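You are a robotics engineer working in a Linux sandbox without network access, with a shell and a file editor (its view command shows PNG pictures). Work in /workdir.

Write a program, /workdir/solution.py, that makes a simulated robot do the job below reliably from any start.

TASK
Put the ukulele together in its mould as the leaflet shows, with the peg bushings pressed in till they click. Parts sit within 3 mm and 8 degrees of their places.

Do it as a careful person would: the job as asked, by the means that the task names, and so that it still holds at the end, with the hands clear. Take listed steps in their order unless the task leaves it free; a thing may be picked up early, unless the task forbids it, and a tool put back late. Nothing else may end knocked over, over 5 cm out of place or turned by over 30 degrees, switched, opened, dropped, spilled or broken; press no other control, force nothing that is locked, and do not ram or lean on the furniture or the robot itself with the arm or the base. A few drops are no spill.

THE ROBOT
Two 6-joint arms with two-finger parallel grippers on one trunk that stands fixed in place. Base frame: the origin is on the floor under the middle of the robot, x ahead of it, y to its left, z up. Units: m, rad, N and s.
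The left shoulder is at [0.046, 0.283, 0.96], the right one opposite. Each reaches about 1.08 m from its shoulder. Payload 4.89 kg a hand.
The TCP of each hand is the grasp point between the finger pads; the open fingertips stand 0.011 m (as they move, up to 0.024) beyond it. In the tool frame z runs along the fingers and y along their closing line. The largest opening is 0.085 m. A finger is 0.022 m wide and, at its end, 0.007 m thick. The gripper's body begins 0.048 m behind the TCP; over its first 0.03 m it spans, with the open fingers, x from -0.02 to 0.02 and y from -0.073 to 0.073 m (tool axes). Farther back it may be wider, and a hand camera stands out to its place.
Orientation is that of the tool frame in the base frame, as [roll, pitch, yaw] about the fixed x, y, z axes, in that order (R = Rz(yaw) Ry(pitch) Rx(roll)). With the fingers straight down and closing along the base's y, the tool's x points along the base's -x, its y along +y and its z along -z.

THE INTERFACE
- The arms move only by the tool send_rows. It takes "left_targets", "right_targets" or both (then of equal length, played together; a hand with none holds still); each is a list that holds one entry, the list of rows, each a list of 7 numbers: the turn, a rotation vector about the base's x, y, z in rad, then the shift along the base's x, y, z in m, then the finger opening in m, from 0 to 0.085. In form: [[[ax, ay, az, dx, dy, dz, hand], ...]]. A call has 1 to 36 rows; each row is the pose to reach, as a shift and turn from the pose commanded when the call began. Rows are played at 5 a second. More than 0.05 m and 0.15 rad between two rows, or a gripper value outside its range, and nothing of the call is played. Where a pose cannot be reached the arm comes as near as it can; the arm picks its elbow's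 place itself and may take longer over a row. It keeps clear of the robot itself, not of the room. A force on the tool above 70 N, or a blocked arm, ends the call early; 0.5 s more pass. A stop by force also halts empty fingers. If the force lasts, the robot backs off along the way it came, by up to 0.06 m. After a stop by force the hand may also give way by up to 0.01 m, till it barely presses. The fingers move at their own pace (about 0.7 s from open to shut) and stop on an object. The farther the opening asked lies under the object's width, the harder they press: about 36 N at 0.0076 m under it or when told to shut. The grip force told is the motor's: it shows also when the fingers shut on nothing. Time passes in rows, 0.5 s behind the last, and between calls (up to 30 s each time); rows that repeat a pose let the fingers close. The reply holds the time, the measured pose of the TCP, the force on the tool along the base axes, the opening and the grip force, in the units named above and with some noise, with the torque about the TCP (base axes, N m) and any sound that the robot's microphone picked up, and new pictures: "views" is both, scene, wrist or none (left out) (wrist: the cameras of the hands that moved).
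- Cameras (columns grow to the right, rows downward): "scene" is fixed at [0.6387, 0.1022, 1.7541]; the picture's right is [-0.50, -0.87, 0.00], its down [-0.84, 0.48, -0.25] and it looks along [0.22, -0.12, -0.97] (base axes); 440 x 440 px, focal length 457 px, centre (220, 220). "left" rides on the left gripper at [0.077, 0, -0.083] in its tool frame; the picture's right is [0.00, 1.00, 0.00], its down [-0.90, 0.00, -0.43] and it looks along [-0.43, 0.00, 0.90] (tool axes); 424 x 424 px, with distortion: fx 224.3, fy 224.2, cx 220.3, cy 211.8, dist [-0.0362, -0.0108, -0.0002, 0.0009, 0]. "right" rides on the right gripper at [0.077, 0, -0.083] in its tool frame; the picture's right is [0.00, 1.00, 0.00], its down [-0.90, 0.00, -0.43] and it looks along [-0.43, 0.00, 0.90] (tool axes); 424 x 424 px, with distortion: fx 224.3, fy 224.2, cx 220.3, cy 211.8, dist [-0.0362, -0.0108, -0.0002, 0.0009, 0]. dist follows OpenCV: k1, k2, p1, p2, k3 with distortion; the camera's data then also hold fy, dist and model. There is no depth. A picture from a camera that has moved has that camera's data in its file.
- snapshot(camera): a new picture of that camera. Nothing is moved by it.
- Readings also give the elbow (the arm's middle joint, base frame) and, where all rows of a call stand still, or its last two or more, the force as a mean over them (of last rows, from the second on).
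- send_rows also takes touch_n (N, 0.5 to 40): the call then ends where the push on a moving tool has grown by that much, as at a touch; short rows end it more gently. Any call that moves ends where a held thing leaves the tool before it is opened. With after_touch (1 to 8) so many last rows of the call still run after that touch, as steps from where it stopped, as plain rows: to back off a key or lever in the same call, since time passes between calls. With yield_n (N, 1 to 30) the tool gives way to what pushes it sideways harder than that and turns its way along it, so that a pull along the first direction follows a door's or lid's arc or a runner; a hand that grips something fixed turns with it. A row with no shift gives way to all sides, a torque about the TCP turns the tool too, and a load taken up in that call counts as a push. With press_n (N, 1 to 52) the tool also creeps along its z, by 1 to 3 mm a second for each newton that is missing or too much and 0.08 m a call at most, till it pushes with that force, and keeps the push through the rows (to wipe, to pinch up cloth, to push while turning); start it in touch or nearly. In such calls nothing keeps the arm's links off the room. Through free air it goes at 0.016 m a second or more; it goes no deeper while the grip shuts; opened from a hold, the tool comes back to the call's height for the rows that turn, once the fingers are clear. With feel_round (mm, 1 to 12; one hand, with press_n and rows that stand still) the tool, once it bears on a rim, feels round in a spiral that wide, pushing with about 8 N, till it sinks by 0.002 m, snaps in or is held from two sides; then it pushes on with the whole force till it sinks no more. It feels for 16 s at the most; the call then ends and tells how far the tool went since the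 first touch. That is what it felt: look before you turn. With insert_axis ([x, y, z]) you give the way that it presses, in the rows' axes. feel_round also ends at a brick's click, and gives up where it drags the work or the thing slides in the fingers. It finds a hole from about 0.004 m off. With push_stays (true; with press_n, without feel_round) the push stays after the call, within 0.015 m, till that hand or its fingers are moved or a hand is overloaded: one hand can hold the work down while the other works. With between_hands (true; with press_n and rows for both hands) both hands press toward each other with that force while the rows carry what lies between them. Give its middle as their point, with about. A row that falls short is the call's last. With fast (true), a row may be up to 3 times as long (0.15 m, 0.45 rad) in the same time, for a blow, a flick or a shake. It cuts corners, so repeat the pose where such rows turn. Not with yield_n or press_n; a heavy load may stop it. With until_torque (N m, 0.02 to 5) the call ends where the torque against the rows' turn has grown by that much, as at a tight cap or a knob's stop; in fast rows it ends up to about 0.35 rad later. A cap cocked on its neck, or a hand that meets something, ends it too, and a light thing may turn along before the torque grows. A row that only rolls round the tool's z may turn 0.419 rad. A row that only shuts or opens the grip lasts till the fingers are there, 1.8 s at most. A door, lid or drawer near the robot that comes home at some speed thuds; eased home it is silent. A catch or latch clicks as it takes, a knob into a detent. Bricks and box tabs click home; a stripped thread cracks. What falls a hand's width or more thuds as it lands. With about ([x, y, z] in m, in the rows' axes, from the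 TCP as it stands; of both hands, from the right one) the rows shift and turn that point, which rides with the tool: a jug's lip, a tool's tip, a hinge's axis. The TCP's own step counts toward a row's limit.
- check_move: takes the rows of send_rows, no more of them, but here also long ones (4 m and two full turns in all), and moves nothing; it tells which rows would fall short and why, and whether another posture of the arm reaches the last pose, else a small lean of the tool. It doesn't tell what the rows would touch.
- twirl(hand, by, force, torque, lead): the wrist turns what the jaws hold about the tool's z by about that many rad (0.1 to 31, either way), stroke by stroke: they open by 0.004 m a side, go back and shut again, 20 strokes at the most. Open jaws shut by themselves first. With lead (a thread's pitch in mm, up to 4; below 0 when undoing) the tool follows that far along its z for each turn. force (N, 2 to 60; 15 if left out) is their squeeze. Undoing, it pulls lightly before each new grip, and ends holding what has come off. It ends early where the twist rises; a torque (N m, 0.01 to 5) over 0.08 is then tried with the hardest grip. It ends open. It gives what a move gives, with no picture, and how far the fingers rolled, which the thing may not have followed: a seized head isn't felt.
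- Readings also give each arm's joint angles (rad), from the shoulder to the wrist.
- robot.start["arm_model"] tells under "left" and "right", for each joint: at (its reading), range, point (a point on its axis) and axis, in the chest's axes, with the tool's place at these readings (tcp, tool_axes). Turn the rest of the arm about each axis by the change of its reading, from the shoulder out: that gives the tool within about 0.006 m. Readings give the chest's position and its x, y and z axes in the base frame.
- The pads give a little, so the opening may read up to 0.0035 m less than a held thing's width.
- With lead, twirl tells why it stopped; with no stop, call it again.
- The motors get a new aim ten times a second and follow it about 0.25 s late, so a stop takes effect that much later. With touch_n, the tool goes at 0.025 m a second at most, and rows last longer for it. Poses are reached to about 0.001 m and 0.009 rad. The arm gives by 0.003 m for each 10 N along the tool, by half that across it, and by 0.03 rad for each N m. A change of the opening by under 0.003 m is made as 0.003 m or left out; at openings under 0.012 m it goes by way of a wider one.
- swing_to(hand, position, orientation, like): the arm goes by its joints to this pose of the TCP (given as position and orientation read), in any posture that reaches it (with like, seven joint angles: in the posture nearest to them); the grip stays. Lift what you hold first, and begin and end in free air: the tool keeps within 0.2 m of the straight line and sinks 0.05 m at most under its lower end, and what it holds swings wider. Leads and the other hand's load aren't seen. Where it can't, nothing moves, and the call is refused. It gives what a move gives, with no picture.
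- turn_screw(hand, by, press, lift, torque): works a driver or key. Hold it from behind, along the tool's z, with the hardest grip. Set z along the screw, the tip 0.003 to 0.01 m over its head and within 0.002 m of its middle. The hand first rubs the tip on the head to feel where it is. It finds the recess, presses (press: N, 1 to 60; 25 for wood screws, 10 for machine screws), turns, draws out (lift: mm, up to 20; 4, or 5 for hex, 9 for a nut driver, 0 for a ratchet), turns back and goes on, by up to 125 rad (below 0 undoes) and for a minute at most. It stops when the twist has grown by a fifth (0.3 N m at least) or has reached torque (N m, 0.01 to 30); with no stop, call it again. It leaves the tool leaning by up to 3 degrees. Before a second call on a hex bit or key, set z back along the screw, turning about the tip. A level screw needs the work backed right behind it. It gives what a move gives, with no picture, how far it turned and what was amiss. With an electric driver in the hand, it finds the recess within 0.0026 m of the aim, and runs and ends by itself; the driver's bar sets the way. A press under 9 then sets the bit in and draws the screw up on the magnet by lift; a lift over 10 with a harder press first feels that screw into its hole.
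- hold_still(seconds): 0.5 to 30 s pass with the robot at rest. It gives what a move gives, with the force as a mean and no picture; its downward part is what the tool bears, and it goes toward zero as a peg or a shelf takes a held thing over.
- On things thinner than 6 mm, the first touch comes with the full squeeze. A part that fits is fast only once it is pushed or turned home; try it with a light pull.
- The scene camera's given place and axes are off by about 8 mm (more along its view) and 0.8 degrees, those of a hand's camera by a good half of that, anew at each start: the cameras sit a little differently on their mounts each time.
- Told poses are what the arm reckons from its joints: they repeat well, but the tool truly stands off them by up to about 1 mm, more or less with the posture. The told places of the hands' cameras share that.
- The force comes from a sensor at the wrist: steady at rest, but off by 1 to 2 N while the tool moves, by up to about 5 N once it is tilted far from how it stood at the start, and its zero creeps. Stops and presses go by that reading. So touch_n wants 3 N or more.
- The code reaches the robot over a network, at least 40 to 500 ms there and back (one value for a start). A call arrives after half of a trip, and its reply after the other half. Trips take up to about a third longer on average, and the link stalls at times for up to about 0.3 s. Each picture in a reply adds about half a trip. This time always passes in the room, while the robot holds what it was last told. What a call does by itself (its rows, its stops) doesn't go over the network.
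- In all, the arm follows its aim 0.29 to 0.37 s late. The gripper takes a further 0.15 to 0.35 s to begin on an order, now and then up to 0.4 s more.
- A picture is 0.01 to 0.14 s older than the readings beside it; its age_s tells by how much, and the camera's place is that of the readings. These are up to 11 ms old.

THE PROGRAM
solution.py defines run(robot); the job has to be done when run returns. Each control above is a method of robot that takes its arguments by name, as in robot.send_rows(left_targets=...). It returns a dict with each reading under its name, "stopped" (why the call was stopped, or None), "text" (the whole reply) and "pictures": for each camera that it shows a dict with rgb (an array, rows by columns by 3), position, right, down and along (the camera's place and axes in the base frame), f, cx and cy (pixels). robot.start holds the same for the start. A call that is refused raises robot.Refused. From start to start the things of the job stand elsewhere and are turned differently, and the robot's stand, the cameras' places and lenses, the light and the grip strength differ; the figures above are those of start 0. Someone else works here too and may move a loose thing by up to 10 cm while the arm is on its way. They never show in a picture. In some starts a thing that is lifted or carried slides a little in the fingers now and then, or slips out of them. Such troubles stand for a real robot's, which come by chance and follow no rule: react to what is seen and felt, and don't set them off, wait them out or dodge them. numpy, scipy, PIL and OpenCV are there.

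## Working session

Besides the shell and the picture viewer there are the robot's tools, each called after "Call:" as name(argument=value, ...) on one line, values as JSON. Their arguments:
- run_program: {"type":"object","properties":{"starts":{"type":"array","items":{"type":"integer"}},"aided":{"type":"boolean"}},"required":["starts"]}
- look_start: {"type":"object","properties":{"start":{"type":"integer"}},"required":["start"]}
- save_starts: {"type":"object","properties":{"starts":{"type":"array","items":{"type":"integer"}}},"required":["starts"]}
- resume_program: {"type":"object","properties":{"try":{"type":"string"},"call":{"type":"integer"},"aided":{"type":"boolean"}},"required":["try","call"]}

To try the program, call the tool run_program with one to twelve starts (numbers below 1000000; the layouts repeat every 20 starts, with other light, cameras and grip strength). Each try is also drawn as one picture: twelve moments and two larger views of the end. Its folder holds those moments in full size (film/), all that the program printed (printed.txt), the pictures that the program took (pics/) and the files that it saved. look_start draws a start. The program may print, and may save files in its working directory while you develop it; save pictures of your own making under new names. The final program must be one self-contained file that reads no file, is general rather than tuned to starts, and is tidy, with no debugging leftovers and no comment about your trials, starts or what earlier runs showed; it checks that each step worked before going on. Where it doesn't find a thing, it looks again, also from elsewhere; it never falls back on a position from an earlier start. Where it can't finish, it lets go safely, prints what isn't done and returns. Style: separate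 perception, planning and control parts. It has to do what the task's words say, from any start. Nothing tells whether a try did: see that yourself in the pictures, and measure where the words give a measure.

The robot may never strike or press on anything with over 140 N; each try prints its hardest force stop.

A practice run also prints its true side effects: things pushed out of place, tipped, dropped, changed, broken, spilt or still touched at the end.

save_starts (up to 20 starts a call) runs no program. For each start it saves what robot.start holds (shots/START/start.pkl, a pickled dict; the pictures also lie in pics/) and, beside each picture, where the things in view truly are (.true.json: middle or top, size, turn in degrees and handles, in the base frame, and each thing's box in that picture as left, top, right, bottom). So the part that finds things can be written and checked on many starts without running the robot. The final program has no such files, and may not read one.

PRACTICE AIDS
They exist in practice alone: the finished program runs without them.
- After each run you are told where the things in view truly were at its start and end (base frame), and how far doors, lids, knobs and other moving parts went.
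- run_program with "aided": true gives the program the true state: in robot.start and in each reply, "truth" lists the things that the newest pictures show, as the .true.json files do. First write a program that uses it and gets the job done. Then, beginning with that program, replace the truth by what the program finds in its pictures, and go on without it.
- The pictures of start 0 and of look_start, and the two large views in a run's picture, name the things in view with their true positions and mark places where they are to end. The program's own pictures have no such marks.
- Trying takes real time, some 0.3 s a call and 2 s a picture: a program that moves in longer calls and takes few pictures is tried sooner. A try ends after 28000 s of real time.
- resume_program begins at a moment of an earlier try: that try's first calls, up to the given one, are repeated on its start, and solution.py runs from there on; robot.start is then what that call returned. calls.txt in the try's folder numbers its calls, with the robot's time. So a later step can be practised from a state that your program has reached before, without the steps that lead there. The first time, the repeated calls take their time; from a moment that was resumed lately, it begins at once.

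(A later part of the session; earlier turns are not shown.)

```bash
cd /workdir/dev; cat src/t_job.py
```

```text
@dataclass
class Hold:
    """A part in a hand; 'up' is the direction, in the tool's frame, in which it was lifted."""
    arm: Arm
    thing: Thing
    grip: Grip
    up: np.ndarray

    @property
    def pose(self):
        return self.arm.pose @ self.grip.tool.inv

    @property
    def bulk(self):
        return self.arm.bulk(self.grip.tool.inv(part_cloud(self.thing.kind)))

    def keys(self, step):
        return self.grip.tool.inv(np.c_[np.array(step.keys) * MM, np.zeros(len(step.keys))])


HOVER = 2.5
PATIENCE = 8
STRADDLE = 7.5 * MM
SURVEY = {"left": [(-280, -190), (-290, 10), (-190, 85), (-80, 85), (30, 0), (-70, -200)],
          "right": [(190, -190), (175, 10), (55, -10), (50, -215)]}


class Job:
    """The assembly, step by step."""

    def __init__(self, robot):
        self.robot = robot
        self.arms = {side: Arm(robot, side) for side in ("left", "right")}
        self.models = {side: arm.model for side, arm in self.arms.items()}
        self.bench = self.working = self.hold = None

    # ---- getting about

    def relief(self):
        return self.bench.relief(without=self.hold and self.hold.thing)

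    def airspace(self):
        """What a hand has to clear in flight; things that are not of the kit count as 6 cm high."""
        return Relief(self.bench.floor + 0.06, self.bench.pieces())

    def hover(self, arm, pose):
        """Flies the empty hand to the pose, or as near to it as is clear and in reach."""
        arm.fly(arm.model.in_reach(clear_of(self.relief(), pose, arm.bulk(), 0.011)), self.airspace())

    def approach(self, arm, pose):
        """Brings the empty hand to a pose near by, over everything if it has to turn."""
        if abs(arm.model.posture(pose)[5] - arm.model.posture(arm.aim)[5]) > 0.15:
            self.hover(arm, pose)
        arm.sidle(pose)

    def carry(self, target):
        """Takes the held part to where the tool has this pose, slowly and low over the bench."""
        arm, thing, bench = self.hold.arm, self.hold.thing, self.bench
        relief = Relief(bench.floor, bench.pieces(without=thing) + [bench.mould(piece) for piece in bench.CLUTTER])
        path = np.array([arm.aim.p, target.p]) if thing.kind.stand else even_path(bench, relief, arm.aim.p, target.p)
        arm.move(low_route(arm.model, relief, arm.aim, target, path, self.hold.bulk))

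    def park(self, arm):
        spot_below = np.r_[arm.model.base[:2] + (0.55, 0), self.bench.floor + 0.04]
        arm.fly(vantage(arm.model, spot_below, 0.3), self.airspace())

    def use(self, side):
        """Clears the bench for this arm."""
        if self.working not in (None, side):
            self.park(self.arms[self.working])
        self.working = side
        return self.arms[side]

    # ---- looking

    def view(self, side, point, distance):
        arm = self.use(side)
        self.hover(arm, vantage(arm.model, point, distance))
        return arm.look()

    def overview(self, side, shift=0):
        """Pictures of this arm's half of the bench."""
        return [self.view(side, self.bench.mould(np.array([u + shift, v + shift, 25]) * MM), 0.23) for u, v in SURVEY[side]]

    def locate_mould(self):
        """The mould as the scene camera has it. If it doesn't show, the hands draw back for another look."""
        scene = self.robot.start["pictures"]["scene"]
        for _ in range(3):
            mould, fit = find_mould(Picture(scene, told_pose(scene)))
            if fit.match > 0.3:
                return mould
            for arm in self.arms.values():
                arm.go(arm.aim.shifted((-0.05, 0.06 * np.sign(arm.model.base[1]), 0.02)))
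            scene = self.robot.snapshot(camera="scene")["pictures"]["scene"]
        raise Trouble("the mould is not to be seen")

    def survey(self):
        """Finds the mould, calibrates both hand cameras on it, and finds the parts."""
        self.bench, pictures = Bench(self.locate_mould()), []
        for side, arm in self.arms.items():
            views = self.overview(side)
            arm.mount, mould, _ = calibrate(views, self.bench.mould)
            if not pictures:
                self.bench = Bench(mould)
            arm.correct(self.bench.mould.p - mould.p)
            arm.model.floor = self.bench.floor
            for picture in views:
                picture.tool = picture.tool.shifted(arm.offset)
                picture.aim(arm.mount)
            pictures += views
        self.bench.take_stock(pictures)
        if any(map(self.bench.missing, self.bench.SEARCH_ORDER)):
            self.bench.take_stock(self.overview("right", -35) + self.overview("left", 35))

    def views_round(self, kind, point):
        """Three pictures of the place where a part may lie."""
        side = "left" if point[1] > self.bench.mould.p[1] - 0.075 else "right"
        self.use(side).asked = WIDEST
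        point = np.r_[point[:2], self.bench.relief().height(point, 10) + 0.005]
        return [self.view(side, point + 0.04 * heading(angle * DEG), 0.155 + kind.radius / 2) for angle in (70, 190, 310)]

    def look_for(self, kind, seat, point, pictures):
        """Finds a missing part: in the pictures of a point if it is there, else anywhere on the bench."""
        found = [best_find(pictures, kind, self.bench, point, seat, 0.11)] if pictures else [(0, None)]
        if found[0][0] < SURE:
            wide = self.overview(self.working, 15) + self.overview(other_side(self.working), 15)
            for pose in sightings(wide, kind, self.bench, *self.bench.area, 4):
                point = pose(kind.middle)
                found.append(best_find(self.views_round(kind, point), kind, self.bench, point, seat, 0.035))
                if found[-1][0] > SURE:
                    break
        score, thing = max(found, key=lambda entry: entry[0])
        if score < LIKELY:
            raise Trouble(f"no {kind.name} is to be found")
        self.bench.add(thing)
        return thing

    def look_closely(self, arm, thing, tool):
        """Measures a loose thing once more, from behind the pose that is to take it."""
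        pictures = []
        if thing.kind.is_long:
            self.hover(arm, looking(thing.middle, 0.09 + thing.kind.radius, tool.R))
            pictures.append(arm.look())
        elif thing.astray:
            pictures.append(self.view(arm.side, thing.middle, 0.13))
        self.hover(arm, stepped_back(tool, 0.015))
        pose = relocate(thing, pictures + [arm.look()], self.bench)
        if pose is None:
            raise Trouble(f"the {thing.kind.name} has moved")
        thing.pose = pose

    def sight(self):
        """Measures how the part sits in the fingers. Returns the picture, with the part hidden."""
        arm, kind, grip = self.hold.arm, self.hold.thing.kind, self.hold.grip
        picture = arm.look()
        pose = measure_held(picture, kind, self.hold.pose, grip.point, arm.pose.R @ self.hold.up)
        if pose is None:
            raise Trouble(f"the {kind.name} is not in the fingers")
        self.hold.grip = Grip(grip.pinch, pose.inv @ arm.pose)
        picture.hide(pose, kind.pieces)
        return picture

    def find_seat(self, pictures, step, host, place, thing):
        """The pose that a part should take, as these pictures have it; 'place' is that pose in its host."""
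        point = host.pose(place.p)
        for picture in pictures:
            cover(picture, [other for other in self.bench.things if other not in (host, thing)], point[2] + step.sunk * MM)
        shape = step.landmarks or (host.kind.shape if host.kind is MOULD else host.kind.shape.on_any_ground)
        return measure_host(pictures, shape, host.pose, point) @ place

    def seated_pose(self, picture, step, host, thing):
        """The pose in which a picture shows the part in its seat; None if it doesn't."""
        kind, around, picture = step.kind, picture.twin(), picture.twin()
        around.hide(host.pose @ step.seat, kind.pieces)
        seat = self.find_seat([around], step, host, step.seat, thing)
        cover(picture, [other for other in self.bench.things if other is not thing], seat(kind.corners)[:, 2].max())
        pose = measure_seated(picture, step, seat)
        if pose is None or np.linalg.norm(pose(kind.corners) - seat(kind.corners), axis=1).max() > 2.5 * MM:
            return None
        return pose

    # ---- taking a part and setting it down

    def pinch(self, arm, thing, grip, pose):
        """Closes the fingers on the thing, which is at this pose."""
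        arm.fingers(0)
        if not grip.width - min(3.5 * MM, grip.width / 2) < arm.opening < grip.width + 2.5 * MM:
            raise Trouble(f"the fingers missed the {thing.kind.name}")
        self.hold = Hold(arm, thing, Grip(grip.pinch, pinched(grip, pose.inv @ arm.pose)), way_out(arm.pose) @ arm.pose.R)
        arm.holds = True

    def take(self, arm, thing, grip):
        """Takes a loose thing from above."""
        arm.asked = grip.opening
        self.look_closely(arm, thing, thing.pose @ grip.tool)
        tool = thing.pose @ grip.tool
        arm.sidle(clear_of(self.relief(), tool, arm.bulk(), 5 * MM))
        if arm.feel(tool.p - arm.aim.p, force=4):
            if arm.pose.p[2] > tool.p[2] + (1.5 + thing.astray) * MM:
                raise Trouble(f"the fingers met something at the {thing.kind.name}")
            arm.go(arm.aim.shifted(Z * 0.7 * MM))
        elif thing.kind.pocket and not thing.astray:
            arm.settle(tool, grip.tool.inv(grip.point)[None], 0.25 * MM, along=tool.R[:, 1])
        self.pinch(arm, thing, grip, thing.pose)

    def release(self):
        hold, self.hold = self.hold, None
        hold.thing.pose = hold.arm.held_at @ hold.grip.tool.inv
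        hold.arm.loosen()

    def set_down(self, tool):
        """Carries the held part to where the tool has this pose, lowers it till it bears, and lets go."""
        arm = self.hold.arm
        self.carry(clear_of(self.relief(), tool, self.hold.bulk, 6 * MM))
        arm.feel(Z * (tool.p[2] - arm.aim.p[2] - 3 * MM), force=2.5, pace=0.002)
        self.release()

    def rise(self, arm):
        """Lifts the open hand off what it has set down."""
        arm.go(arm.model.in_reach(arm.aim.shifted(way_out(arm.aim) * 0.02), 0.3), 0.008)

    def let_go(self, planner):
        """Sets down what is held, where it came from if that is in reach, and lifts the hand clear."""
        arm = self.hold.arm if self.hold else self.arms[self.working]
        try:
            if arm.holds:
                grip = self.hold.grip
                stops = [stop for stop in (self.hold.thing.pose, *planner.stops) if planner.setting(arm.side, grip, stop) < np.inf]
                self.set_down(stops[0] @ grip.tool if stops else arm.aim.shifted(-Z * self.relief().clearance(arm.aim(self.hold.bulk))))
        except Trouble as trouble:
            print(f"{planner.kind.name}: {trouble}")
        if self.hold:
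            self.release()
        elif not arm.asked:
            arm.loosen()
        self.rise(arm)

    def ferry(self, arm, brace, plan):
        """Takes a brace aslant and sets it down on the free bench."""
        arm.asked, way = plan.opening, way_out(plan.tool) * 0.016
        self.approach(arm, plan.tool.shifted(way))
        if arm.feel(-way):
            arm.go(arm.aim.shifted(Z * 0.7 * MM))
        arm.fingers(0)
        if not 4 * MM < arm.opening < 14 * MM:
            raise Trouble(f"the fingers missed the {brace.kind.name}")
        self.hold, arm.holds = Hold(arm, brace, Grip(brace.kind.pinches[0], brace.pose.inv @ arm.pose), -Z), True
        self.set_down(plan.landing.shifted(-Z * 3 * MM))
        arm.fingers(0.022)

    def shove(self, arm, brace, poses):
        """Pushes a brace along from behind."""
        self.approach(arm, poses[0].shifted(Z * 0.012))
        arm.feel(-Z * 0.012)
        arm.play(poses[1:], touch_n=12)
        brace.pose = brace.pose.shifted((arm.pose.p - poses[0].p) * (1, 1, 0))

    def bring_near(self, brace):
        """Brings a brace that lies too far off for a square grip nearer to the free bench."""
        arm = self.use("left")
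        for has_looked in (False, True):
            ferry = plan_ferry(self.bench, arm.model, brace)
            shove = None if ferry else plan_shove(self.bench, arm.model, brace)
            if not ferry and not shove:
                raise Trouble(f"the {brace.kind.name} is out of reach")
            arm.asked = ferry.opening if ferry else 0.0
            if not has_looked:
                self.look_closely(arm, brace, ferry.tool if ferry else shove[0])
        if ferry:
            self.ferry(arm, brace, ferry)
        else:
            self.shove(arm, brace, shove)

    def restage(self, thing, planner):
        """Brings a part that can't go to its seat as it lies into a better pose."""
        if thing.kind in BRACES and self.bench.mould.inv(thing.middle)[1] > -0.02:
            self.bring_near(thing)
        elif plan := planner.detour():
            self.take(self.use(plan.side), thing, plan.grip)
            self.set_down(plan.goal @ self.hold.grip.tool)
        else:
            raise Trouble(f"there is no way to take the {thing.kind.name}")
        self.rise(self.arms[self.working])

    def hand_over(self, plan):
        """Passes the held part to the other hand."""
        giver, taker, thing = self.hold.arm, self.arms[plan.side], self.hold.thing
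        self.carry(plan.meeting @ self.hold.grip.tool)
        self.sight()
        pose = self.hold.pose
        tool = pose @ plan.grip.tool
        near = backed(tool, 0.05)
        if pose.apart(plan.meeting)[1] > 8 * DEG or not taker.model.reaches(tool, near):
            raise Trouble(f"the {thing.kind.name} has turned in the fingers")
        taker.asked = plan.grip.opening + RELEASE_GAP
        taker.fly(self.aside(taker, near), self.airspace())
        try:
            taker.move(straight(taker.aim, near, 0.03) + straight(near, tool, 0.008))
            self.pinch(taker, thing, plan.grip, pose)
        except Trouble:
            self.withdraw(taker)
            raise
        self.working = plan.side
        self.withdraw(giver)
        taker.fingers(0)

    @staticmethod
    def aside(arm, pose):
        """A pose above this one and toward the arm's own side."""
        return arm.model.in_reach(pose.shifted((0, 0.13 * np.sign(arm.model.base[1]), 0.07)))

    def withdraw(self, arm):
        """Takes a hand away from a part that the other one holds."""
        arm.fingers(0.02)
        away = backed(arm.aim, 0.05)
        arm.move(straight(arm.aim, away, 0.015) + straight(away, self.aside(arm, away), 0.03))
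        self.park(arm)

    # ---- putting it in

    def lower(self, step, seat, width):
        """Lowers the held part from over its seat. Returns whether it went in."""
        arm, grip = self.hold.arm, self.hold.grip
        tool = seat @ grip.tool
        depth = max(step.drop * MM, overlap(tool, (grip.width, grip.slack), self.relief())) if step.drop else -1.5 * MM

        def passing(x, z):
            return tool.shifted((seat.R[:, 0] * x + Z * z) * MM)

        def is_in():
            return (self.hold.pose.p - seat.p)[2] < (depth if step.drop else step.early * MM) + 1.5 * MM

        over = passing(step.lead_in[0][0] if step.lead_in else 0, step.entry + HOVER)
        arm.sidle(over)
        arm.settle(over, self.hold.keys(step), step.play * MM)
        for x, z in step.lead_in:
            if arm.feel(passing(x, z).p - over.p, force=3, pace=0.002):
                return False
            over = passing(x, z)
        arm.feel(Z * (tool.p[2] + depth - over.p[2]), force=3 if step.drop else 4, pace=0.002)
        if not is_in() and step.nudge:
            arm.push(step.nudge, 8)
            if step.kind is PEG and self.hold.thing.astray:
                self.twist_in(is_in)
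            if not is_in():
                arm.feel_round(width)
                arm.push(step.nudge, 5)
            arm.ease_off()
        return is_in()

    def twist_in(self, is_in):
        """Turns a peg to and fro on its slot, till it drops in."""
        arm, axis = self.hold.arm, Pose(self.hold.pose.p)
        local = axis.inv @ arm.aim
        for angle in np.array([1, 2, 1, 0, -1, -2, -3, -4, -2, 0, 2, 3, 4, 2, 0]) * 6 * DEG:
            end = axis @ Pose(R=turn(Z * angle)) @ local
            if not is_in() and arm.model.reaches(end):
                arm.push(4, 5, end)

    def rock_in(self, step, seat, short):
        """Rocks a brace into its notches, feeling for the far one's back. Returns whether it went in."""
        arm, grip = self.hold.arm, self.hold.grip
        plan = plan_rocking(arm.model, step.kind, seat, grip, short)
        if not plan:
            raise Trouble(f"the {step.kind.name} cannot be brought to its seat")
        entry, way, onward = plan
        arm.sidle(entry[0])
        arm.settle(entry[0], self.hold.keys(step), step.play * MM)
        arm.go(entry[1], 1.2 * MM)
        if not arm.feel(onward * (short + 2.5) * MM, force=4, pace=MM):
            return False
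        miss = onward * (onward @ (arm.pose.p - way[0].p))
        if arm.play([pose.shifted(miss) for a, b in zip(way, way[1:]) for pose in straight(a, b, 1.2 * MM)]):
            return False
        bears = arm.feel(Z * ((seat @ grip.tool).p[2] - arm.aim.p[2] - 4.5 * MM), force=7, pace=0.002)
        return bears and -2 * MM < (self.hold.pose.p - seat.p)[2] < 4 * MM

    def insert(self, step, host, place):
        """Carries the held part over its seat and lowers it in. Returns the seat."""
        arm, thing, relief = self.hold.arm, self.hold.thing, self.relief()
        for attempt, short in enumerate((2.0, 3.2, 0.8, 2.0)):
            pictures = []
            for back, *aside in step.views:
                view = stepped_back(host.pose @ place @ self.hold.grip.tool, (step.entry + HOVER) * MM, back * MM)
                view = view.shifted(host.pose.R[:, :2] @ aside * MM)
                view = arm.model.in_reach(clear_of(relief, view, self.hold.bulk, 5 * MM), 0.1)
                if attempt or pictures:
                    arm.sidle(view)
                else:
                    self.carry(view)
                pictures.append(self.sight())
            seat = self.find_seat(pictures, step, host, place, thing)
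            if self.rock_in(step, seat, short) if thing.kind in BRACES else self.lower(step, seat, 1 + attempt):
                return seat
        raise Trouble(f"the {thing.kind.name} does not go in")

    def shake_down(self, arm):
        """Sways a bushing that has caught on the rim of its hole till it drops in under the fingertips."""
        middle = arm.aim
        for offset in (0, 1, -1, 0, 1.5, -1.5, 0.5, -0.5):
            arm.fingers(STRADDLE)
            if arm.opening < STRADDLE + 2.5 * MM:
                arm.go(middle)
                return
            start = middle.shifted(ahead(middle) * offset * MM)
            arm.move([start.shifted(Z * MM), start])
            arm.fingers(0.017)
            arm.move([start.shifted(start.R[:, 1] * y * MM) for y in (1, 2, 3, 3.5, 3.5, 1, -1, -2, -3, -3.5, -3.5, 0)])
        raise Trouble("the bushing does not drop into its hole")

    def press_home(self, arm, seat):
        """Presses on a bushing's flange, a fingertip to each side of the post, till it clicks or stands flush."""
        over, heights = arm.aim, []
        for force in (34, 40, 46):
            arm.feel(-Z * 0.008, pace=0.002)
            heights.append(arm.pose(hand_cloud(round(STRADDLE / MM))[0])[:, 2].min() - seat(BUSHING.corners)[:, 2].max())
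            clicked = heights[-1] < heights[0] - 1.3 * MM
            if not clicked:
                clicked = "snap" in arm.push(force, 9)
                arm.ease_off()
            arm.fingers(0.014)
            arm.go(over, 0.004)
            if clicked:
                return
            arm.fingers(STRADDLE)
        if heights[-1] > 0:
            raise Trouble("the bushing did not click")

    def inspect(self, arm, step, host, thing):
        """Looks whether the part sits in its seat."""
        relief, kind = self.relief(), step.kind
        above = clear_of(relief, arm.aim, arm.bulk(), 0.012)
        if kind.is_long:
            arm.go(above, 0.015)
            picture = self.view(arm.side, thing.middle, 0.09 + kind.radius)
        else:
            arm.sidle(clear_of(relief, stepped_back(above, 0), arm.bulk(), 0.012))
            picture = arm.look()
        pose = self.seated_pose(picture, step, host, thing)
        if pose is None:
            raise Trouble(f"the {kind.name} does not show in its place")
        thing.pose = pose

    def fit(self, step, thing, host, plan):
        """Takes a part, puts it in and checks that it sits."""
        if plan.fetch:
            self.take(self.use(other_side(plan.side)), thing, plan.fetch)
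            self.hand_over(plan)
        else:
            self.take(self.use(plan.side), thing, plan.grip)
        arm = self.hold.arm
        seat = self.insert(step, host, host.pose.inv @ plan.goal)
        self.release()
        thing.pose = seat
        if step.kind is BUSHING:
            self.shake_down(arm)
            self.press_home(arm, seat)
        thing.seated = True
        self.inspect(arm, step, host, thing)

    # ---- a whole step

    def look_again(self, step, host, thing):
        """Finds a part anew, be it in its seat or anywhere else."""
        kind, seat = step.kind, host.pose @ step.seat
        self.bench.things.remove(thing)
        pictures = self.views_round(kind, thing.middle)
        if np.linalg.norm(thing.middle - seat(kind.middle)) < 0.05 and (thing.seated or kind is not BUSHING):
            poses = list(filter(None, (self.seated_pose(picture, step, host, thing) for picture in pictures)))
            if len(poses) > 1:
                self.bench.things.append(Thing(kind, poses[0].toward(poses[1], 0.5), seated=True))
                return self.bench.things[-1]
        return self.look_for(kind, seat, thing.middle, pictures)

    def next_part(self, step, host):
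        """A loose part for the step. One that has not been seen yet is looked for."""
        for thing in self.bench.of_kind(step.kind, False):
            return thing
        self.bench.album = []
        return self.look_for(step.kind, host.pose @ step.seat, None, [])

    def do(self, step):
        """Seats one part. Whenever something goes wrong, it lets go, looks again and starts afresh."""
        host, mishaps = self.bench.of_kind(step.host, True)[0], 0
        thing = self.next_part(step, host)
        self.bench.blot(thing)
        for _ in range(20):
            planner = Planner(self.bench, self.models, thing, step, host.pose)
            try:
                if plan := planner.direct(thing.pose):
                    return self.fit(step, thing, host, plan)
                self.restage(thing, planner)
            except Trouble as trouble:
                print(f"{step.kind.name}: {trouble}")
                self.let_go(planner)
                mishaps += 1
            thing = self.look_again(step, host, thing)
            if thing.seated:
                return
            if mishaps == PATIENCE:
                break
        raise Trouble(f"the {step.kind.name} could not be put in")

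    def stand_clear(self):
        if self.bench and self.working:
            self.park(self.arms[self.working])


def run(robot):
    job, steps = Job(robot), leaflet()
    try:
        job.survey()
        while steps:
            job.do(steps[0])
            steps.pop(0)
    except Trouble as trouble:
        print(f"Stopped: {trouble}. Not put in: {', '.join(step.kind.name for step in steps)}.")
    try:
        job.stand_clear()
    except Trouble as trouble:
        print(f"The hand is not clear: {trouble}.")
```

```bash
cd /workdir/dev; cat src/o_grips.py src/p_braces.py src/n_relief.py
```

```text
RELEASE_GAP = 6 * MM
STEP_BACK = 0.022


@dataclass(eq=False)
class Grip:
    """A way to hold a part: the pinch, the tool's pose in the part's frame and a cost for a poor bite."""
    pinch: Pinch
    tool: Pose
    cost: float = 0.0

    def __post_init__(self):
        self.point, self.width = np.array(self.pinch.point) * MM, self.pinch.width * MM
        self.opening = min(self.width + self.pinch.gap * MM, WIDEST)
        self.slack = min(self.width + RELEASE_GAP, WIDEST)

    def lean(self, pose):
        return np.arccos(-0.999999 * (pose.R[2] @ self.tool.R[:, 2]))

    def suits(self, pose):
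        """Whether, with the part in this pose, the tool comes from above and closes about level."""
        _, across, along = pose.R[2] @ self.tool.R
        return along < -0.45 and abs(across) < 0.25

    @cached_property
    def awkwardness(self):
        """Low if, with the part upright, the tool stands steeply and the camera has the best view of it."""
        sight = np.arccos(unit(self.tool(CAMERA_MOUNT.p) - self.point)[2]) / DEG
        return ((sight - self.pinch.sight) / 20) ** 2 + (self.lean(Pose()) / (30 * DEG)) ** 2 + self.pinch.cost + self.cost


@dataclass
class Plan:
    """Which hand takes a part to the goal and how; if the other hand fetches it, with what grip and where they meet."""
    side: str
    grip: Grip
    goal: Pose
    fetch: Grip | None = None
    meeting: Pose | None = None


def other_side(side):
    return "left" if side == "right" else "right"


def closing_lines(pinch):
    if pinch.closing is None:
        return [heading(angle) for angle in np.arange(0, 360, 15) * DEG]
    return [pinch.closing, -pinch.closing]


def pinching(point, R, width, depth):
    """The tool pose that has the point well inside the pads, whose lowest corner is depth under it."""
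    inset = min(depth / (abs(R[2, 0]) + abs(R[2, 2])), FINGER_WIDTH / 2)
    return Pose(point - R @ [-np.sign(R[2, 0]) * (FINGER_WIDTH / 2 - inset), 0, fingertip(width) - inset], R)


def grips_from_above(kind, pose, shallow=1.0):
    """All usual grips by which the part may be taken as it lies."""
    for pinch in kind.pinches:
        point = pose(np.array(pinch.point) * MM)
        for closing in closing_lines(pinch):
            across = pose.R @ closing
            if abs(across[2]) < (0.5 if kind.is_long else 0.2):
                down = unit(across * across[2] - Z)
                for lean in np.arange(-46, 47, 4) * DEG:
                    along = turn(across * lean) @ down
                    R = np.c_[cross(across, along), across, along]
                    tool = pinching(point, R, pinch.width * MM, pinch.depth * shallow * MM)
                    yield Grip(pinch, pose.inv @ tool)


@lru_cache(maxsize=None)
def side_grips(kind):
    """The grips from all round that a part which has fallen over is turned by. The pads touch only its pinch."""
    grips = []
    for pinch in kind.side_pinches:
        point, width = np.array(pinch.point) * MM, pinch.width * MM
        for across, angle, x, inset in product(closing_lines(pinch), np.arange(0, 360, 5) * DEG,
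                                               (0, 5.5, -5.5, 8.5, -8.5), (4, 2) if kind.is_round else (4, 2, 1)):
            along = turn(across * angle) @ -Z
            R = np.c_[cross(across, along), across, along]
            tool = Pose(point - R @ [x * MM, 0, fingertip(width) - inset * MM], R)
            body = tool.inv(part_cloud(kind))
            wide = body[np.abs(body[:, 1]) > width / 2 + 0.3 * MM]
            if not np.any((np.abs(wide[:, 0]) < FINGER_WIDTH / 2 + 0.5 * MM) & (wide[:, 2] < fingertip(width) + 0.5 * MM)):
                grips.append(Grip(pinch, tool, 6 / inset + abs(x) / 10))
    return grips


def pinched(grip, tool):
    """The tool's pose in the part's frame once the closing pads have centred and squared the part."""
    R = tool.R
    if grip.pinch.closing is not None:
        R = turn_between(R[:, 1], grip.tool.R[:, 1]) @ R
    lever = tool.inv(grip.point) * (1, 0, 1)
    return Pose(grip.point - R @ lever, R)


def stepped_back(tool, rise, back=STEP_BACK):
    """The pose from which the camera sees what was between the fingers."""
    return tool.shifted(way_out(tool) * rise - back * ahead(tool))


def backed(tool, distance):
    return tool.shifted(-tool.R[:, 2] * distance)


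def overlap(tool, openings, relief, own=None, room=4):
    """How much higher the hand has to stay to clear the relief; infinite if it meets the part's own."""
    most = -np.inf
    for opening in openings:
        fingers, rest = map(tool, hand_cloud(round(opening / MM)))
        if own and own.clearance(rest, room) < room * MM:
            return np.inf
        most = max(most, 0.4 * MM - relief.clearance(fingers, 1), room * MM - relief.clearance(rest, room))
    return most


def strain(model, tool, rise, reserve=1.0):
    """How far the wrist is from its usual spin; infinite if this pose or the view of it is out of reach."""
    if not model.reaches(tool, tool.shifted(way_out(tool) * rise), stepped_back(tool, rise + 0.01), reserve=reserve):
        return np.inf
    return 0.4 * abs(model.posture(tool)[5] + 2.6)


def seats_of(step, host):
    """The poses that the part may take in its host."""
    turns = step.kind.turns or 24
    return [host @ step.seat @ Pose(R=turn(Z * 2 * np.pi * k / turns)) for k in range(turns)]


def free_place(bench, relief, model):
    """The most open place on the bench that is near to an arm."""
    places = bench.places(np.arange(-370, 240, 10), np.arange(-255, -100, 10))
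    crowding = sum(weight * np.minimum(relief.height(places, margin) - bench.floor, most)
                   for margin, most, weight in ((30, 0.003, 300), (45, 0.04, 4), (80, 0.04, 3)))
    return places[np.argmin(crowding + np.linalg.norm(places - model.base, axis=1))]


class Planner:
    """Chooses how a part is held, so that the hand fits both where it lies and where it goes."""

    def __init__(self, bench, models, thing, step, host):
        self.bench, self.models, self.thing, self.kind, self.step = bench, models, thing, thing.kind, step
        self.seats = seats_of(step, host)
        self.relief = bench.relief(without=thing)
        self.own, self.own_seated = (Relief(bench.floor, Thing(self.kind, pose).pieces) for pose in (thing.pose, self.seats[0]))
        for name in ("grips", "taking", "seating", "direct", "onward"):
            setattr(self, name, lru_cache(maxsize=None)(getattr(self, name)))

    def grips(self, pose):
        """Groups of the grips that may take the part in this pose, the likelier first."""
        usual = [list(grips_from_above(self.kind, pose, shallow)) for shallow in (1.0, 0.7)]
        return usual * (self.kind in BRACES or pose.tilt < 0.6) + [[grip for grip in side_grips(self.kind) if grip.suits(pose)]]

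    def taking(self, side, grip, pose):
        """The cost of taking the part in this pose. A pose that is only planned needs more reach to spare."""
        tool, is_here = pose @ grip.tool, pose is self.thing.pose
        cost = strain(self.models[side], tool, 0.045, 1 if is_here else 3)
        if cost < np.inf and overlap(tool, (grip.width, grip.opening), self.relief, self.own if is_here else None) <= 0:
            return cost
        return np.inf

    def seating(self, side, grip):
        """The cost and the seat for the easiest way to put the part in with this grip."""
        if grip.lean(Pose()) > 61 * DEG or not grip.pinch.steady:
            return np.inf, None
        costs = [strain(self.models[side], seat @ grip.tool, self.step.entry * MM + 0.02) for seat in self.seats]
        for cost, seat in sorted(zip(costs, self.seats), key=lambda entry: entry[0]):
            if (cost < np.inf
                    and overlap(seat @ grip.tool, (grip.width, grip.slack), self.relief, self.own_seated) <= self.step.early * MM
                    and (self.kind not in BRACES or plan_rocking(self.models[side], self.kind, seat.shifted(X * 3 * MM), grip))):
                return cost + grip.awkwardness, seat
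        return np.inf, None

    def direct(self, pose):
        """The best plan that takes the part from this pose to its seat, or None."""
        best, lowest = None, np.inf
        for grips in self.grips(pose):
            for grip, side in product(sorted(grips, key=lambda grip: grip.awkwardness), self.models):
                if grip.pinch.steady and grip.lean(Pose()) < 61 * DEG and grip.awkwardness < lowest:
                    if (cost := self.taking(side, grip, pose)) < lowest:
                        effort, seat = self.seating(side, grip)
                        if cost + effort < lowest:
                            best, lowest = Plan(side, grip, seat), cost + effort
            if best:
                return best
        return self.two_handed(pose) if self.kind in BRACES else None

    def two_handed(self, pose):
        """A plan in which one hand fetches the part and hands it to the other."""
        upright = list(grips_from_above(self.kind, Pose()))
        for side in ("right", "left"):
            firsts = [(cost, grip) for grip in self.grips(pose)[0] if (cost := self.taking(other_side(side), grip, pose)) < np.inf]
            seconds = [(*self.seating(side, grip), grip) for grip in upright if firsts]
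            pairs = [(a + b, fetch, grip, seat) for a, fetch in firsts for b, seat, grip in seconds
                     if b < np.inf and abs(fetch.point[1] - grip.point[1]) > 0.035]
            for _, fetch, grip, seat in sorted(pairs, key=lambda pair: pair[0]):
                if hands_apart(fetch, grip) and (meeting := self.meeting(side, fetch, grip)):
                    return Plan(side, grip, seat, fetch, meeting)
        return None

    def meeting(self, side, fetch, grip):
        """A pose for the part low over the bench's front at which both hands reach it from above."""
        left, right = (grip, fetch) if side == "left" else (fetch, grip)
        across = Y * np.sign(left.point[1] - right.point[1])
        up = -unit((fetch.tool.R[:, 2] + grip.tool.R[:, 2]) * (1, 0, 1))
        bulk = np.concatenate([part_cloud(self.kind), *(way.tool(points) for way in (fetch, grip) for points in hand_cloud(24))])
        for place, yaw in product(self.bench.places((-200, -120, -40), (-205,)), np.array([0, 15, -15, 30, -30]) * DEG):
            pose = clear_of(self.relief, Pose(place, turn(Z * yaw) @ np.array([cross(across, up), across, up])), bulk, 7 * MM)
            if max(strain(self.models[side], pose @ grip.tool, 0.06, 3),
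                   strain(self.models[other_side(side)], pose @ fetch.tool, 0.06, 3)) < np.inf:
                return pose
        return None

    @cached_property
    def stops(self):
        """Poses in which the part may be set down on its way: on its stand, on the open bench or across a rail."""
        kind, bench = self.kind, self.bench
        if kind.stand:
            return [bench.homes[kind]] if kind in bench.homes else []
        yaws = np.array([0, 180, 90, 270, *range(30, 360, 90), *range(60, 360, 90)]) * DEG + bench.mould.yaw
        lies = [R for R in kind.lies if R[2, 2] > -0.5 and (R[2, 2] < 0.5 or kind not in (PEG, PIN))]
        places = [free_place(bench, self.relief, model) for model in self.models.values()]
        stops = [Pose.level(place, yaw) @ standing(kind, 0, R) for R, place, yaw in product(lies, places, yaws)]
        for riser in bench.of_kind(SOUNDBOARD.stand, False) * (kind in (NUT, SADDLE)):
            rails = [Pose(riser.pose(rail.mean(0) * (1, 1, 2) - 0.02 * Y), riser.pose.R) for rail in riser.kind.pieces[:2]]
            stops += [rail @ Pose.level((0, 0, 0), yaw) @ standing(kind, 0, lies[1]) for rail in rails for yaw in (-np.pi / 2, np.pi / 2)]
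        return stops

    def setting(self, side, grip, stop):
        """The cost of setting the part down at a stop. Unless it is to stand there, it may fall a little."""
        tool = stop @ grip.tool
        if not grip.suits(stop) or strain(self.models[side], tool, 0.03, 2) == np.inf:
            return np.inf
        fall = max(0.0, overlap(tool, (grip.width, grip.slack), self.relief))
        return fall / (2 * MM) if fall < (2 * MM if stop.tilt < 0.1 else 12 * MM) else np.inf

    def transfer(self, pose, stop):
        """The best plan that takes the part from this pose to a stop, or None."""
        best, lowest = None, np.inf
        grips = [(grip.cost + grip.pinch.cost + (grip.lean(pose) ** 2 + grip.lean(stop) ** 2) / 0.3, grip)
                 for grips in self.grips(pose) for grip in grips if grip.suits(stop)]
        for (cost, grip), side in product(sorted(grips, key=lambda entry: entry[0]), self.models):
            if cost < lowest and self.taking(side, grip, pose) < np.inf:
                if (cost := cost + self.setting(side, grip, stop)) < lowest:
                    best, lowest = Plan(side, grip, stop), cost
        return best

    def onward(self, pose, stages):
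        """The first move of a way to the seat by so many stops, or None."""
        if not stages:
            return self.direct(pose)
        return next((plan for stop in self.stops if stop is not pose and self.onward(stop, stages - 1)
                     and (plan := self.transfer(pose, stop))), None)

    def detour(self):
        """A plan that sets the part down in a better pose; failing that, in any other on the open bench."""
        here = self.thing.pose
        return (self.onward(here, 1) or self.onward(here, 2)
                or next(filter(None, (self.transfer(here, stop) for stop in self.stops)), None))


def hands_apart(fetch, grip):
    """Whether two hands that hold one part stay clear of each other as they come and go."""
    giver, taker = (np.concatenate(hand_cloud(round(way.opening / MM) + 6)) for way in (fetch, grip))
    tree, taker = cKDTree(fetch.tool(giver[::7])), grip.tool(taker)
    if tree.query(taker[::7], distance_upper_bound=0.02)[0].min() < 0.016:
        return False
    return cKDTree(fetch.tool(giver)).query(taker, distance_upper_bound=0.02)[0].min() > 0.016


# The braces lie too far off for a square grip, so they are first brought to the free bench beyond
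# the mould's head. This is the place there for a brace's near end, in the mould's frame.
LANDING = Pose.level(np.array([-388, 5, 0]) * MM, np.pi / 2 + 24 * DEG)
SHOVE_GOAL = -330 * MM


@dataclass
class Ferry:
    """A slanted grip on a brace: where the tool takes it and where it sets it down."""
    tool: Pose
    opening: float
    landing: Pose


def plan_ferry(bench, model, brace):
    """The least slanted grip that has a good bite on the brace, or None."""
    relief = bench.relief(without=brace)
    frame, half = lying_frame(brace.kind, brace.pose)
    landed = bench.mould @ LANDING @ Pose(half * (0, -1, 1))
    best, lowest = None, np.inf
    for along, lean in product(np.arange(half[1] - 0.009, 0, -0.008), np.arange(0, 41, 8) * DEG):
        for roll in np.arange(0, 36) * DEG:
            local, opening, bite = slanted(half, along, lean, roll, -3 * MM)
            if model.reaches(tool := frame @ local, tool.shifted(way_out(tool) * 0.02)):
                break
        else:
            continue
        rise = max(0.0, 1.0 * MM - relief.clearance(tool(hand_cloud(round(opening / MM))[0]), 1))
        local, opening, bite = slanted(half, along, lean, roll, rise - 3 * MM)
        spare = bite / MM - 2 - roll / (8 * DEG)
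        cost = roll / (10 * DEG) - min(spare, 3)
        tool, landing = frame @ local, landed @ Pose(R=turn(Y * roll)) @ local
        landing = clear_of(relief, landing, hand_cloud(round(opening / MM))[0], 0.5 * MM)
        if (spare > 0 and cost < lowest and model.reaches(tool, landing.shifted(Z * 0.02))
                and all(overlap(pose, (opening,), relief) <= 0 for pose in (tool, landing))):
            best, lowest = Ferry(tool, opening, landing), cost
    return best


def slanted(half, along, lean, roll, rise):
    """A rolled tool in a brace's lying frame, its opening, and how far the upper pad overlaps the brace.

    The lower pad's tip stands by 'rise' above the brace's underside.
    """
    gap, rolled = 1.8 * MM, turn(-Y * roll)
    R = rolled @ leaning(-np.pi / 2, lean)
    corner = np.array([-half[0] - gap - min(rise, 0) * np.tan(roll), along, rise - half[2]])
    across, _, bite = (half - corner) @ rolled
    opening = max(across + gap, 0.0125)
    return Pose(corner - R @ [-FINGER_WIDTH / 2, -np.sign(R[0, 1]) * opening / 2, fingertip(opening)], R), opening, bite


def strokes(bench, brace):
    """Ways to move a brace with a fingertip, best first, as (starts, way, length, depths).

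    A brace beyond the rack's middle is pulled round by its end. Any other is pushed lengthwise from
    behind or, where there is no room for that, dragged by its top.
    """
    frame, half = lying_frame(brace.kind, brace.pose)
    across, along = unit(frame.R.T[:2] * (1, 1, 0))
    tail = frame(half * (0, -1, 1))
    length = np.clip(bench.mould.inv(tail)[0] - 2 * half[1] - SHOVE_GOAL, 0.03, 0.12)
    tops = tail + np.outer(np.arange(0.008, 2 * half[1], 0.012), frame.R[:, 1])
    pull = ([frame(half - Y * 0.008)], -across, 0.032, (4 * MM, 2.5 * MM))
    push = ([tail], along, length, (6.5 * MM, 4 * MM, 2.5 * MM))
    return [pull if bench.mould.inv(frame.p)[1] > 0.09 else push, (tops, along, length, (1.5 * MM,))]


def plan_shove(bench, model, brace):
    """The poses of the longest stroke by which the shut fingers move a brace nearer, or None."""
    relief, own = bench.relief(without=brace), Relief(bench.floor, brace.pieces)
    for starts, way, length, depths in strokes(bench, brace):
        best = []
        for start, depth, spin, azimuth in product(starts, depths, (0, -20, -40), (8, 0, -15, -30, -45)):
            points = start + np.outer(np.arange(0, length, 0.004), way)
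            poses = list(takewhile(lambda pose: overlap(pose, (0,), relief, room=2) <= 0,
                                   shoving(model, points, azimuth * DEG, spin * DEG, depth)))
            if len(poses) > len(best) + 2:
                backs = [poses[0].shifted(-way * back) for back in np.arange(0, 12, 0.5) * MM]
                behind = [pose for pose in backs if len(starts) > 1 or own.clearance(pose(hand_cloud(0)[0]), 2) > 0]
                if behind and overlap(behind[0], (0,), relief, room=2) <= 0:
                    best = behind[:1] + poses[1:]
        if len(best) > 5:
            return best
    return None


def shoving(model, points, azimuth, spin, depth):
    """Tool poses, as steep as the reach allows, whose foremost corner hangs a depth under each point."""
    corners = np.array([(-FINGER_WIDTH / 2, y, fingertip(0)) for y in (-0.007, 0.007)])
    leans = np.arange(10, 50) * DEG
    for point in points:
        for lean in leans:
            R = leaning(azimuth, lean) @ turn(Z * spin)
            pose = Pose(point - R @ corners[np.argmax(corners @ R[1])] - R[:, 2] * depth / R[2, 2], R)
            if model.reaches(pose, pose.shifted(X * 5 * MM)):
                break
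        else:
            return
        leans = lean + np.arange(-2, 3) * DEG
        yield pose


def rocking(kind, far, side, roll, short):
    """The way of a brace into its notches, which leave it almost no play, in the frame of its seat.

    It enters rolled, 'short' of its place and with the far end lower, so that one corner finds its notch with
    room to spare. From the notch's back, the other end comes down, and the brace is laid against
    one cheek and set upright. 'far' and 'side' are the signs of that corner's y and x.
    """
    half = kind.corners.max(0) * (side, far, 0)

    def stance(roll, lift, inset, short, depth):
        R = turn(-X * far * lift * MM / abs(2 * half[1])) @ turn(Y * side * roll)
        return Pose(half + np.array([-side * inset, -far * short, BRACE_SECTION[1] - depth]) * MM - R @ half, R)

    deep = 4.2
    entry = [stance(roll, 11, 1.6, short, depth) for depth in (-3, 3.3)]
    way = [stance(roll, 11, 1.6, 0, 3.3), stance(roll, 11, 1.6, 0, deep), stance(roll, 2, 1.6, 0, deep)]
    way += [stance(angle, 2 * angle / roll, deep * np.tan(angle) - 1.5, 0, deep) for angle in np.linspace(roll, 0, 8)]
    return entry, way + [stance(0, 0, -0.2, 0.4, deep)]


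def plan_rocking(model, kind, seat, grip, short=2.0):
    """The tool poses by which a brace enters and is rocked in, and the way to its far end; None if out of reach."""
    far = np.sign(ahead(seat @ grip.tool) @ seat.R[:, 1])
    for roll, side in product(np.array([20, 14, 8]) * DEG, (1, -1)):
        entry, way = ([seat @ pose @ grip.tool for pose in poses] for poses in rocking(kind, far, side, roll, short))
        if model.reaches(*entry, *way, reserve=0.1):
            return entry, way, seat.R[:, 1] * far
    return None


def cloud(pieces, pitch):
    """Points all over convex pieces, about a pitch apart."""
    found = []
    for piece in pieces:
        faces = piece[ConvexHull(piece, qhull_options="QJ").simplices]
        count = int(np.ptp(piece, axis=0).max() / pitch) + 2
        shares = np.array([(i, j, count - i - j) for i in range(count + 1) for j in range(count + 1 - i)]) / count
        points = np.r_[piece, (shares @ faces).reshape(-1, 3)]
        found.append(points[np.unique(np.floor(points / pitch), axis=0, return_index=True)[1]])
        found.append(piece)
    return np.concatenate(found)


@lru_cache(maxsize=None)
def hand_cloud(opening_mm):
    """Points on the two fingers, and on the rest of the hand."""
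    pieces = hand_pieces(opening_mm * MM)
    return cloud(pieces[:4], 2 * MM), cloud(pieces[4:] + [CAMERA_HOUSING], 8 * MM)


@lru_cache(maxsize=None)
def part_cloud(kind):
    return cloud(kind.pieces, max(kind.radius / 15, 2 * MM))


def straight(start, end, pace):
    """Poses along a straight line, at most a pace apart."""
    distance, angle = start.apart(end)
    count = int(max(distance / pace, angle / 0.12)) + 1
    return [start.toward(end, k / count) for k in range(1, count + 1)]


def paced(poses, pace):
    """Evenly spread poses along the way through the given ones, at most a pace apart."""
    steps = np.array([a.apart(b) for a, b in zip(poses, poses[1:])]) / (pace, 0.1)
    marks = np.r_[0, np.cumsum(steps.max(1) + 1e-6)]
    places = np.interp(np.linspace(0, marks[-1], int(marks[-1]) + 2)[1:-1], marks, np.arange(len(poses)))
    return [poses[int(place)].toward(poses[int(place) + 1], place % 1) for place in places] + poses[-1:]


def clear_of(relief, pose, points, margin):
    """The pose, raised if need be so that the points are the margin above everything."""
    return pose.shifted(Z * max(0.0, margin - relief.clearance(pose(points), 4)))


def high_route(model, relief, start, end, points):
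    """A quick route that rises enough for the points, given in the tool frame, to pass well over everything."""
    def raised(pose, level):
        return model.in_reach(pose.shifted(Z * max(0.0, level - pose(points)[:, 2].min())))

    for level in relief.heights.min() + np.arange(0.0, 0.26, 0.025):
        first, last = raised(start, level), raised(end, level)
        across = model.route(first, last)
        checked = [first] + across
        checked += [a.toward(b, 0.5) for a, b in zip(checked, across)]
        if all(relief.clearance(pose(points), 10) > 0.018 for pose in checked):
            break
    rise = model.route(start, first) if np.linalg.norm(first.p - start.p) > MM else []
    sink = model.route(last, end) if np.linalg.norm(last.p - end.p) > MM else []
    return rise + rise[-1:] + across + across[-1:] * bool(sink) + sink


def even_path(bench, relief, start, end):
    """The corners of a path that keeps to even ground within easy reach."""
    grid = bench.places(np.arange(-400, 300, 10), np.arange(-300, 160, 10))
    nodes = np.r_[[start, end], grid]
    around = nodes[:, None] + np.array([heading(angle) for angle in np.arange(0, 360, 30) * DEG]) * 0.012
    u, v, _ = bench.mould.inv(nodes).T / MM
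    toll = (1 + 5 * np.minimum((relief.height(nodes, 22) - relief.height(around).min(1)) / 0.03, 1.5)
            + 5 * (v > -35) + 20 * ((v < -265) | (u < -390) | (u > 250)))
    a, b = cKDTree(nodes[:, :2]).query_pairs(0.024, output_type="ndarray").T
    costs = (np.linalg.norm((nodes[a] - nodes[b])[:, :2], axis=1) + 1e-6) * (toll[a] + toll[b])
    graph = coo_matrix((costs, (a, b)), shape=(len(nodes),) * 2)
    onward, path = dijkstra(graph, directed=False, indices=1, return_predecessors=True)[1], [0]
    while path[-1] != 1:
        path.append(onward[path[-1]] if onward[path[-1]] >= 0 else 1)
    return nodes[path]


def low_route(model, relief, start, end, path, points):
    """A slow route for a load: the TCP follows the path, and the points keep just over the relief."""
    first, last = model.posture(start), model.posture(end)
    pitch = turn_vector(turn_between(end.R[2], start.R[2]))
    swing = (last - first) @ (1, 0, 0, 0, 0, -1)
    yaw = swing + wrap(Pose(R=end.R @ turn(-pitch) @ start.R.T).yaw - swing)
    marks = np.r_[0, np.cumsum(np.linalg.norm(np.diff(path[:, :2], axis=0), axis=1) + 1e-6)]
    shares = np.linspace(0, 1, int(max(marks[-1] / 0.004, abs(yaw) / 0.04, np.linalg.norm(pitch) / 0.04)) + 2)
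    poses = []
    for share in shares:
        place = [np.interp(share * marks[-1], marks, path[:, axis]) for axis in (0, 1)]
        pose = Pose(np.r_[place, start.toward(end, share).p[2]], turn(Z * yaw * share) @ start.R @ turn(pitch * share))
        poses.append(model.in_reach(pose) if 0 < share < 1 else pose)
    least = np.array([pose.p[2] + 6 * MM - relief.clearance(pose(points), 8) for pose in poses])
    least[[0, -1]] = np.maximum(least[[0, -1]], (start.p[2], end.p[2]))
    heights = np.max(least - 0.004 * np.abs(np.subtract.outer(*[np.arange(len(poses))] * 2)), axis=1)
    across = [model.in_reach(pose.at_height(height), 0.3) for pose, height in zip(poses, heights)]
    return (straight(start, across[0], 0.007) + paced(across, 0.01)
            + (straight(across[-1], end, 0.007) if heights[-1] > end.p[2] + MM else [end]))
```

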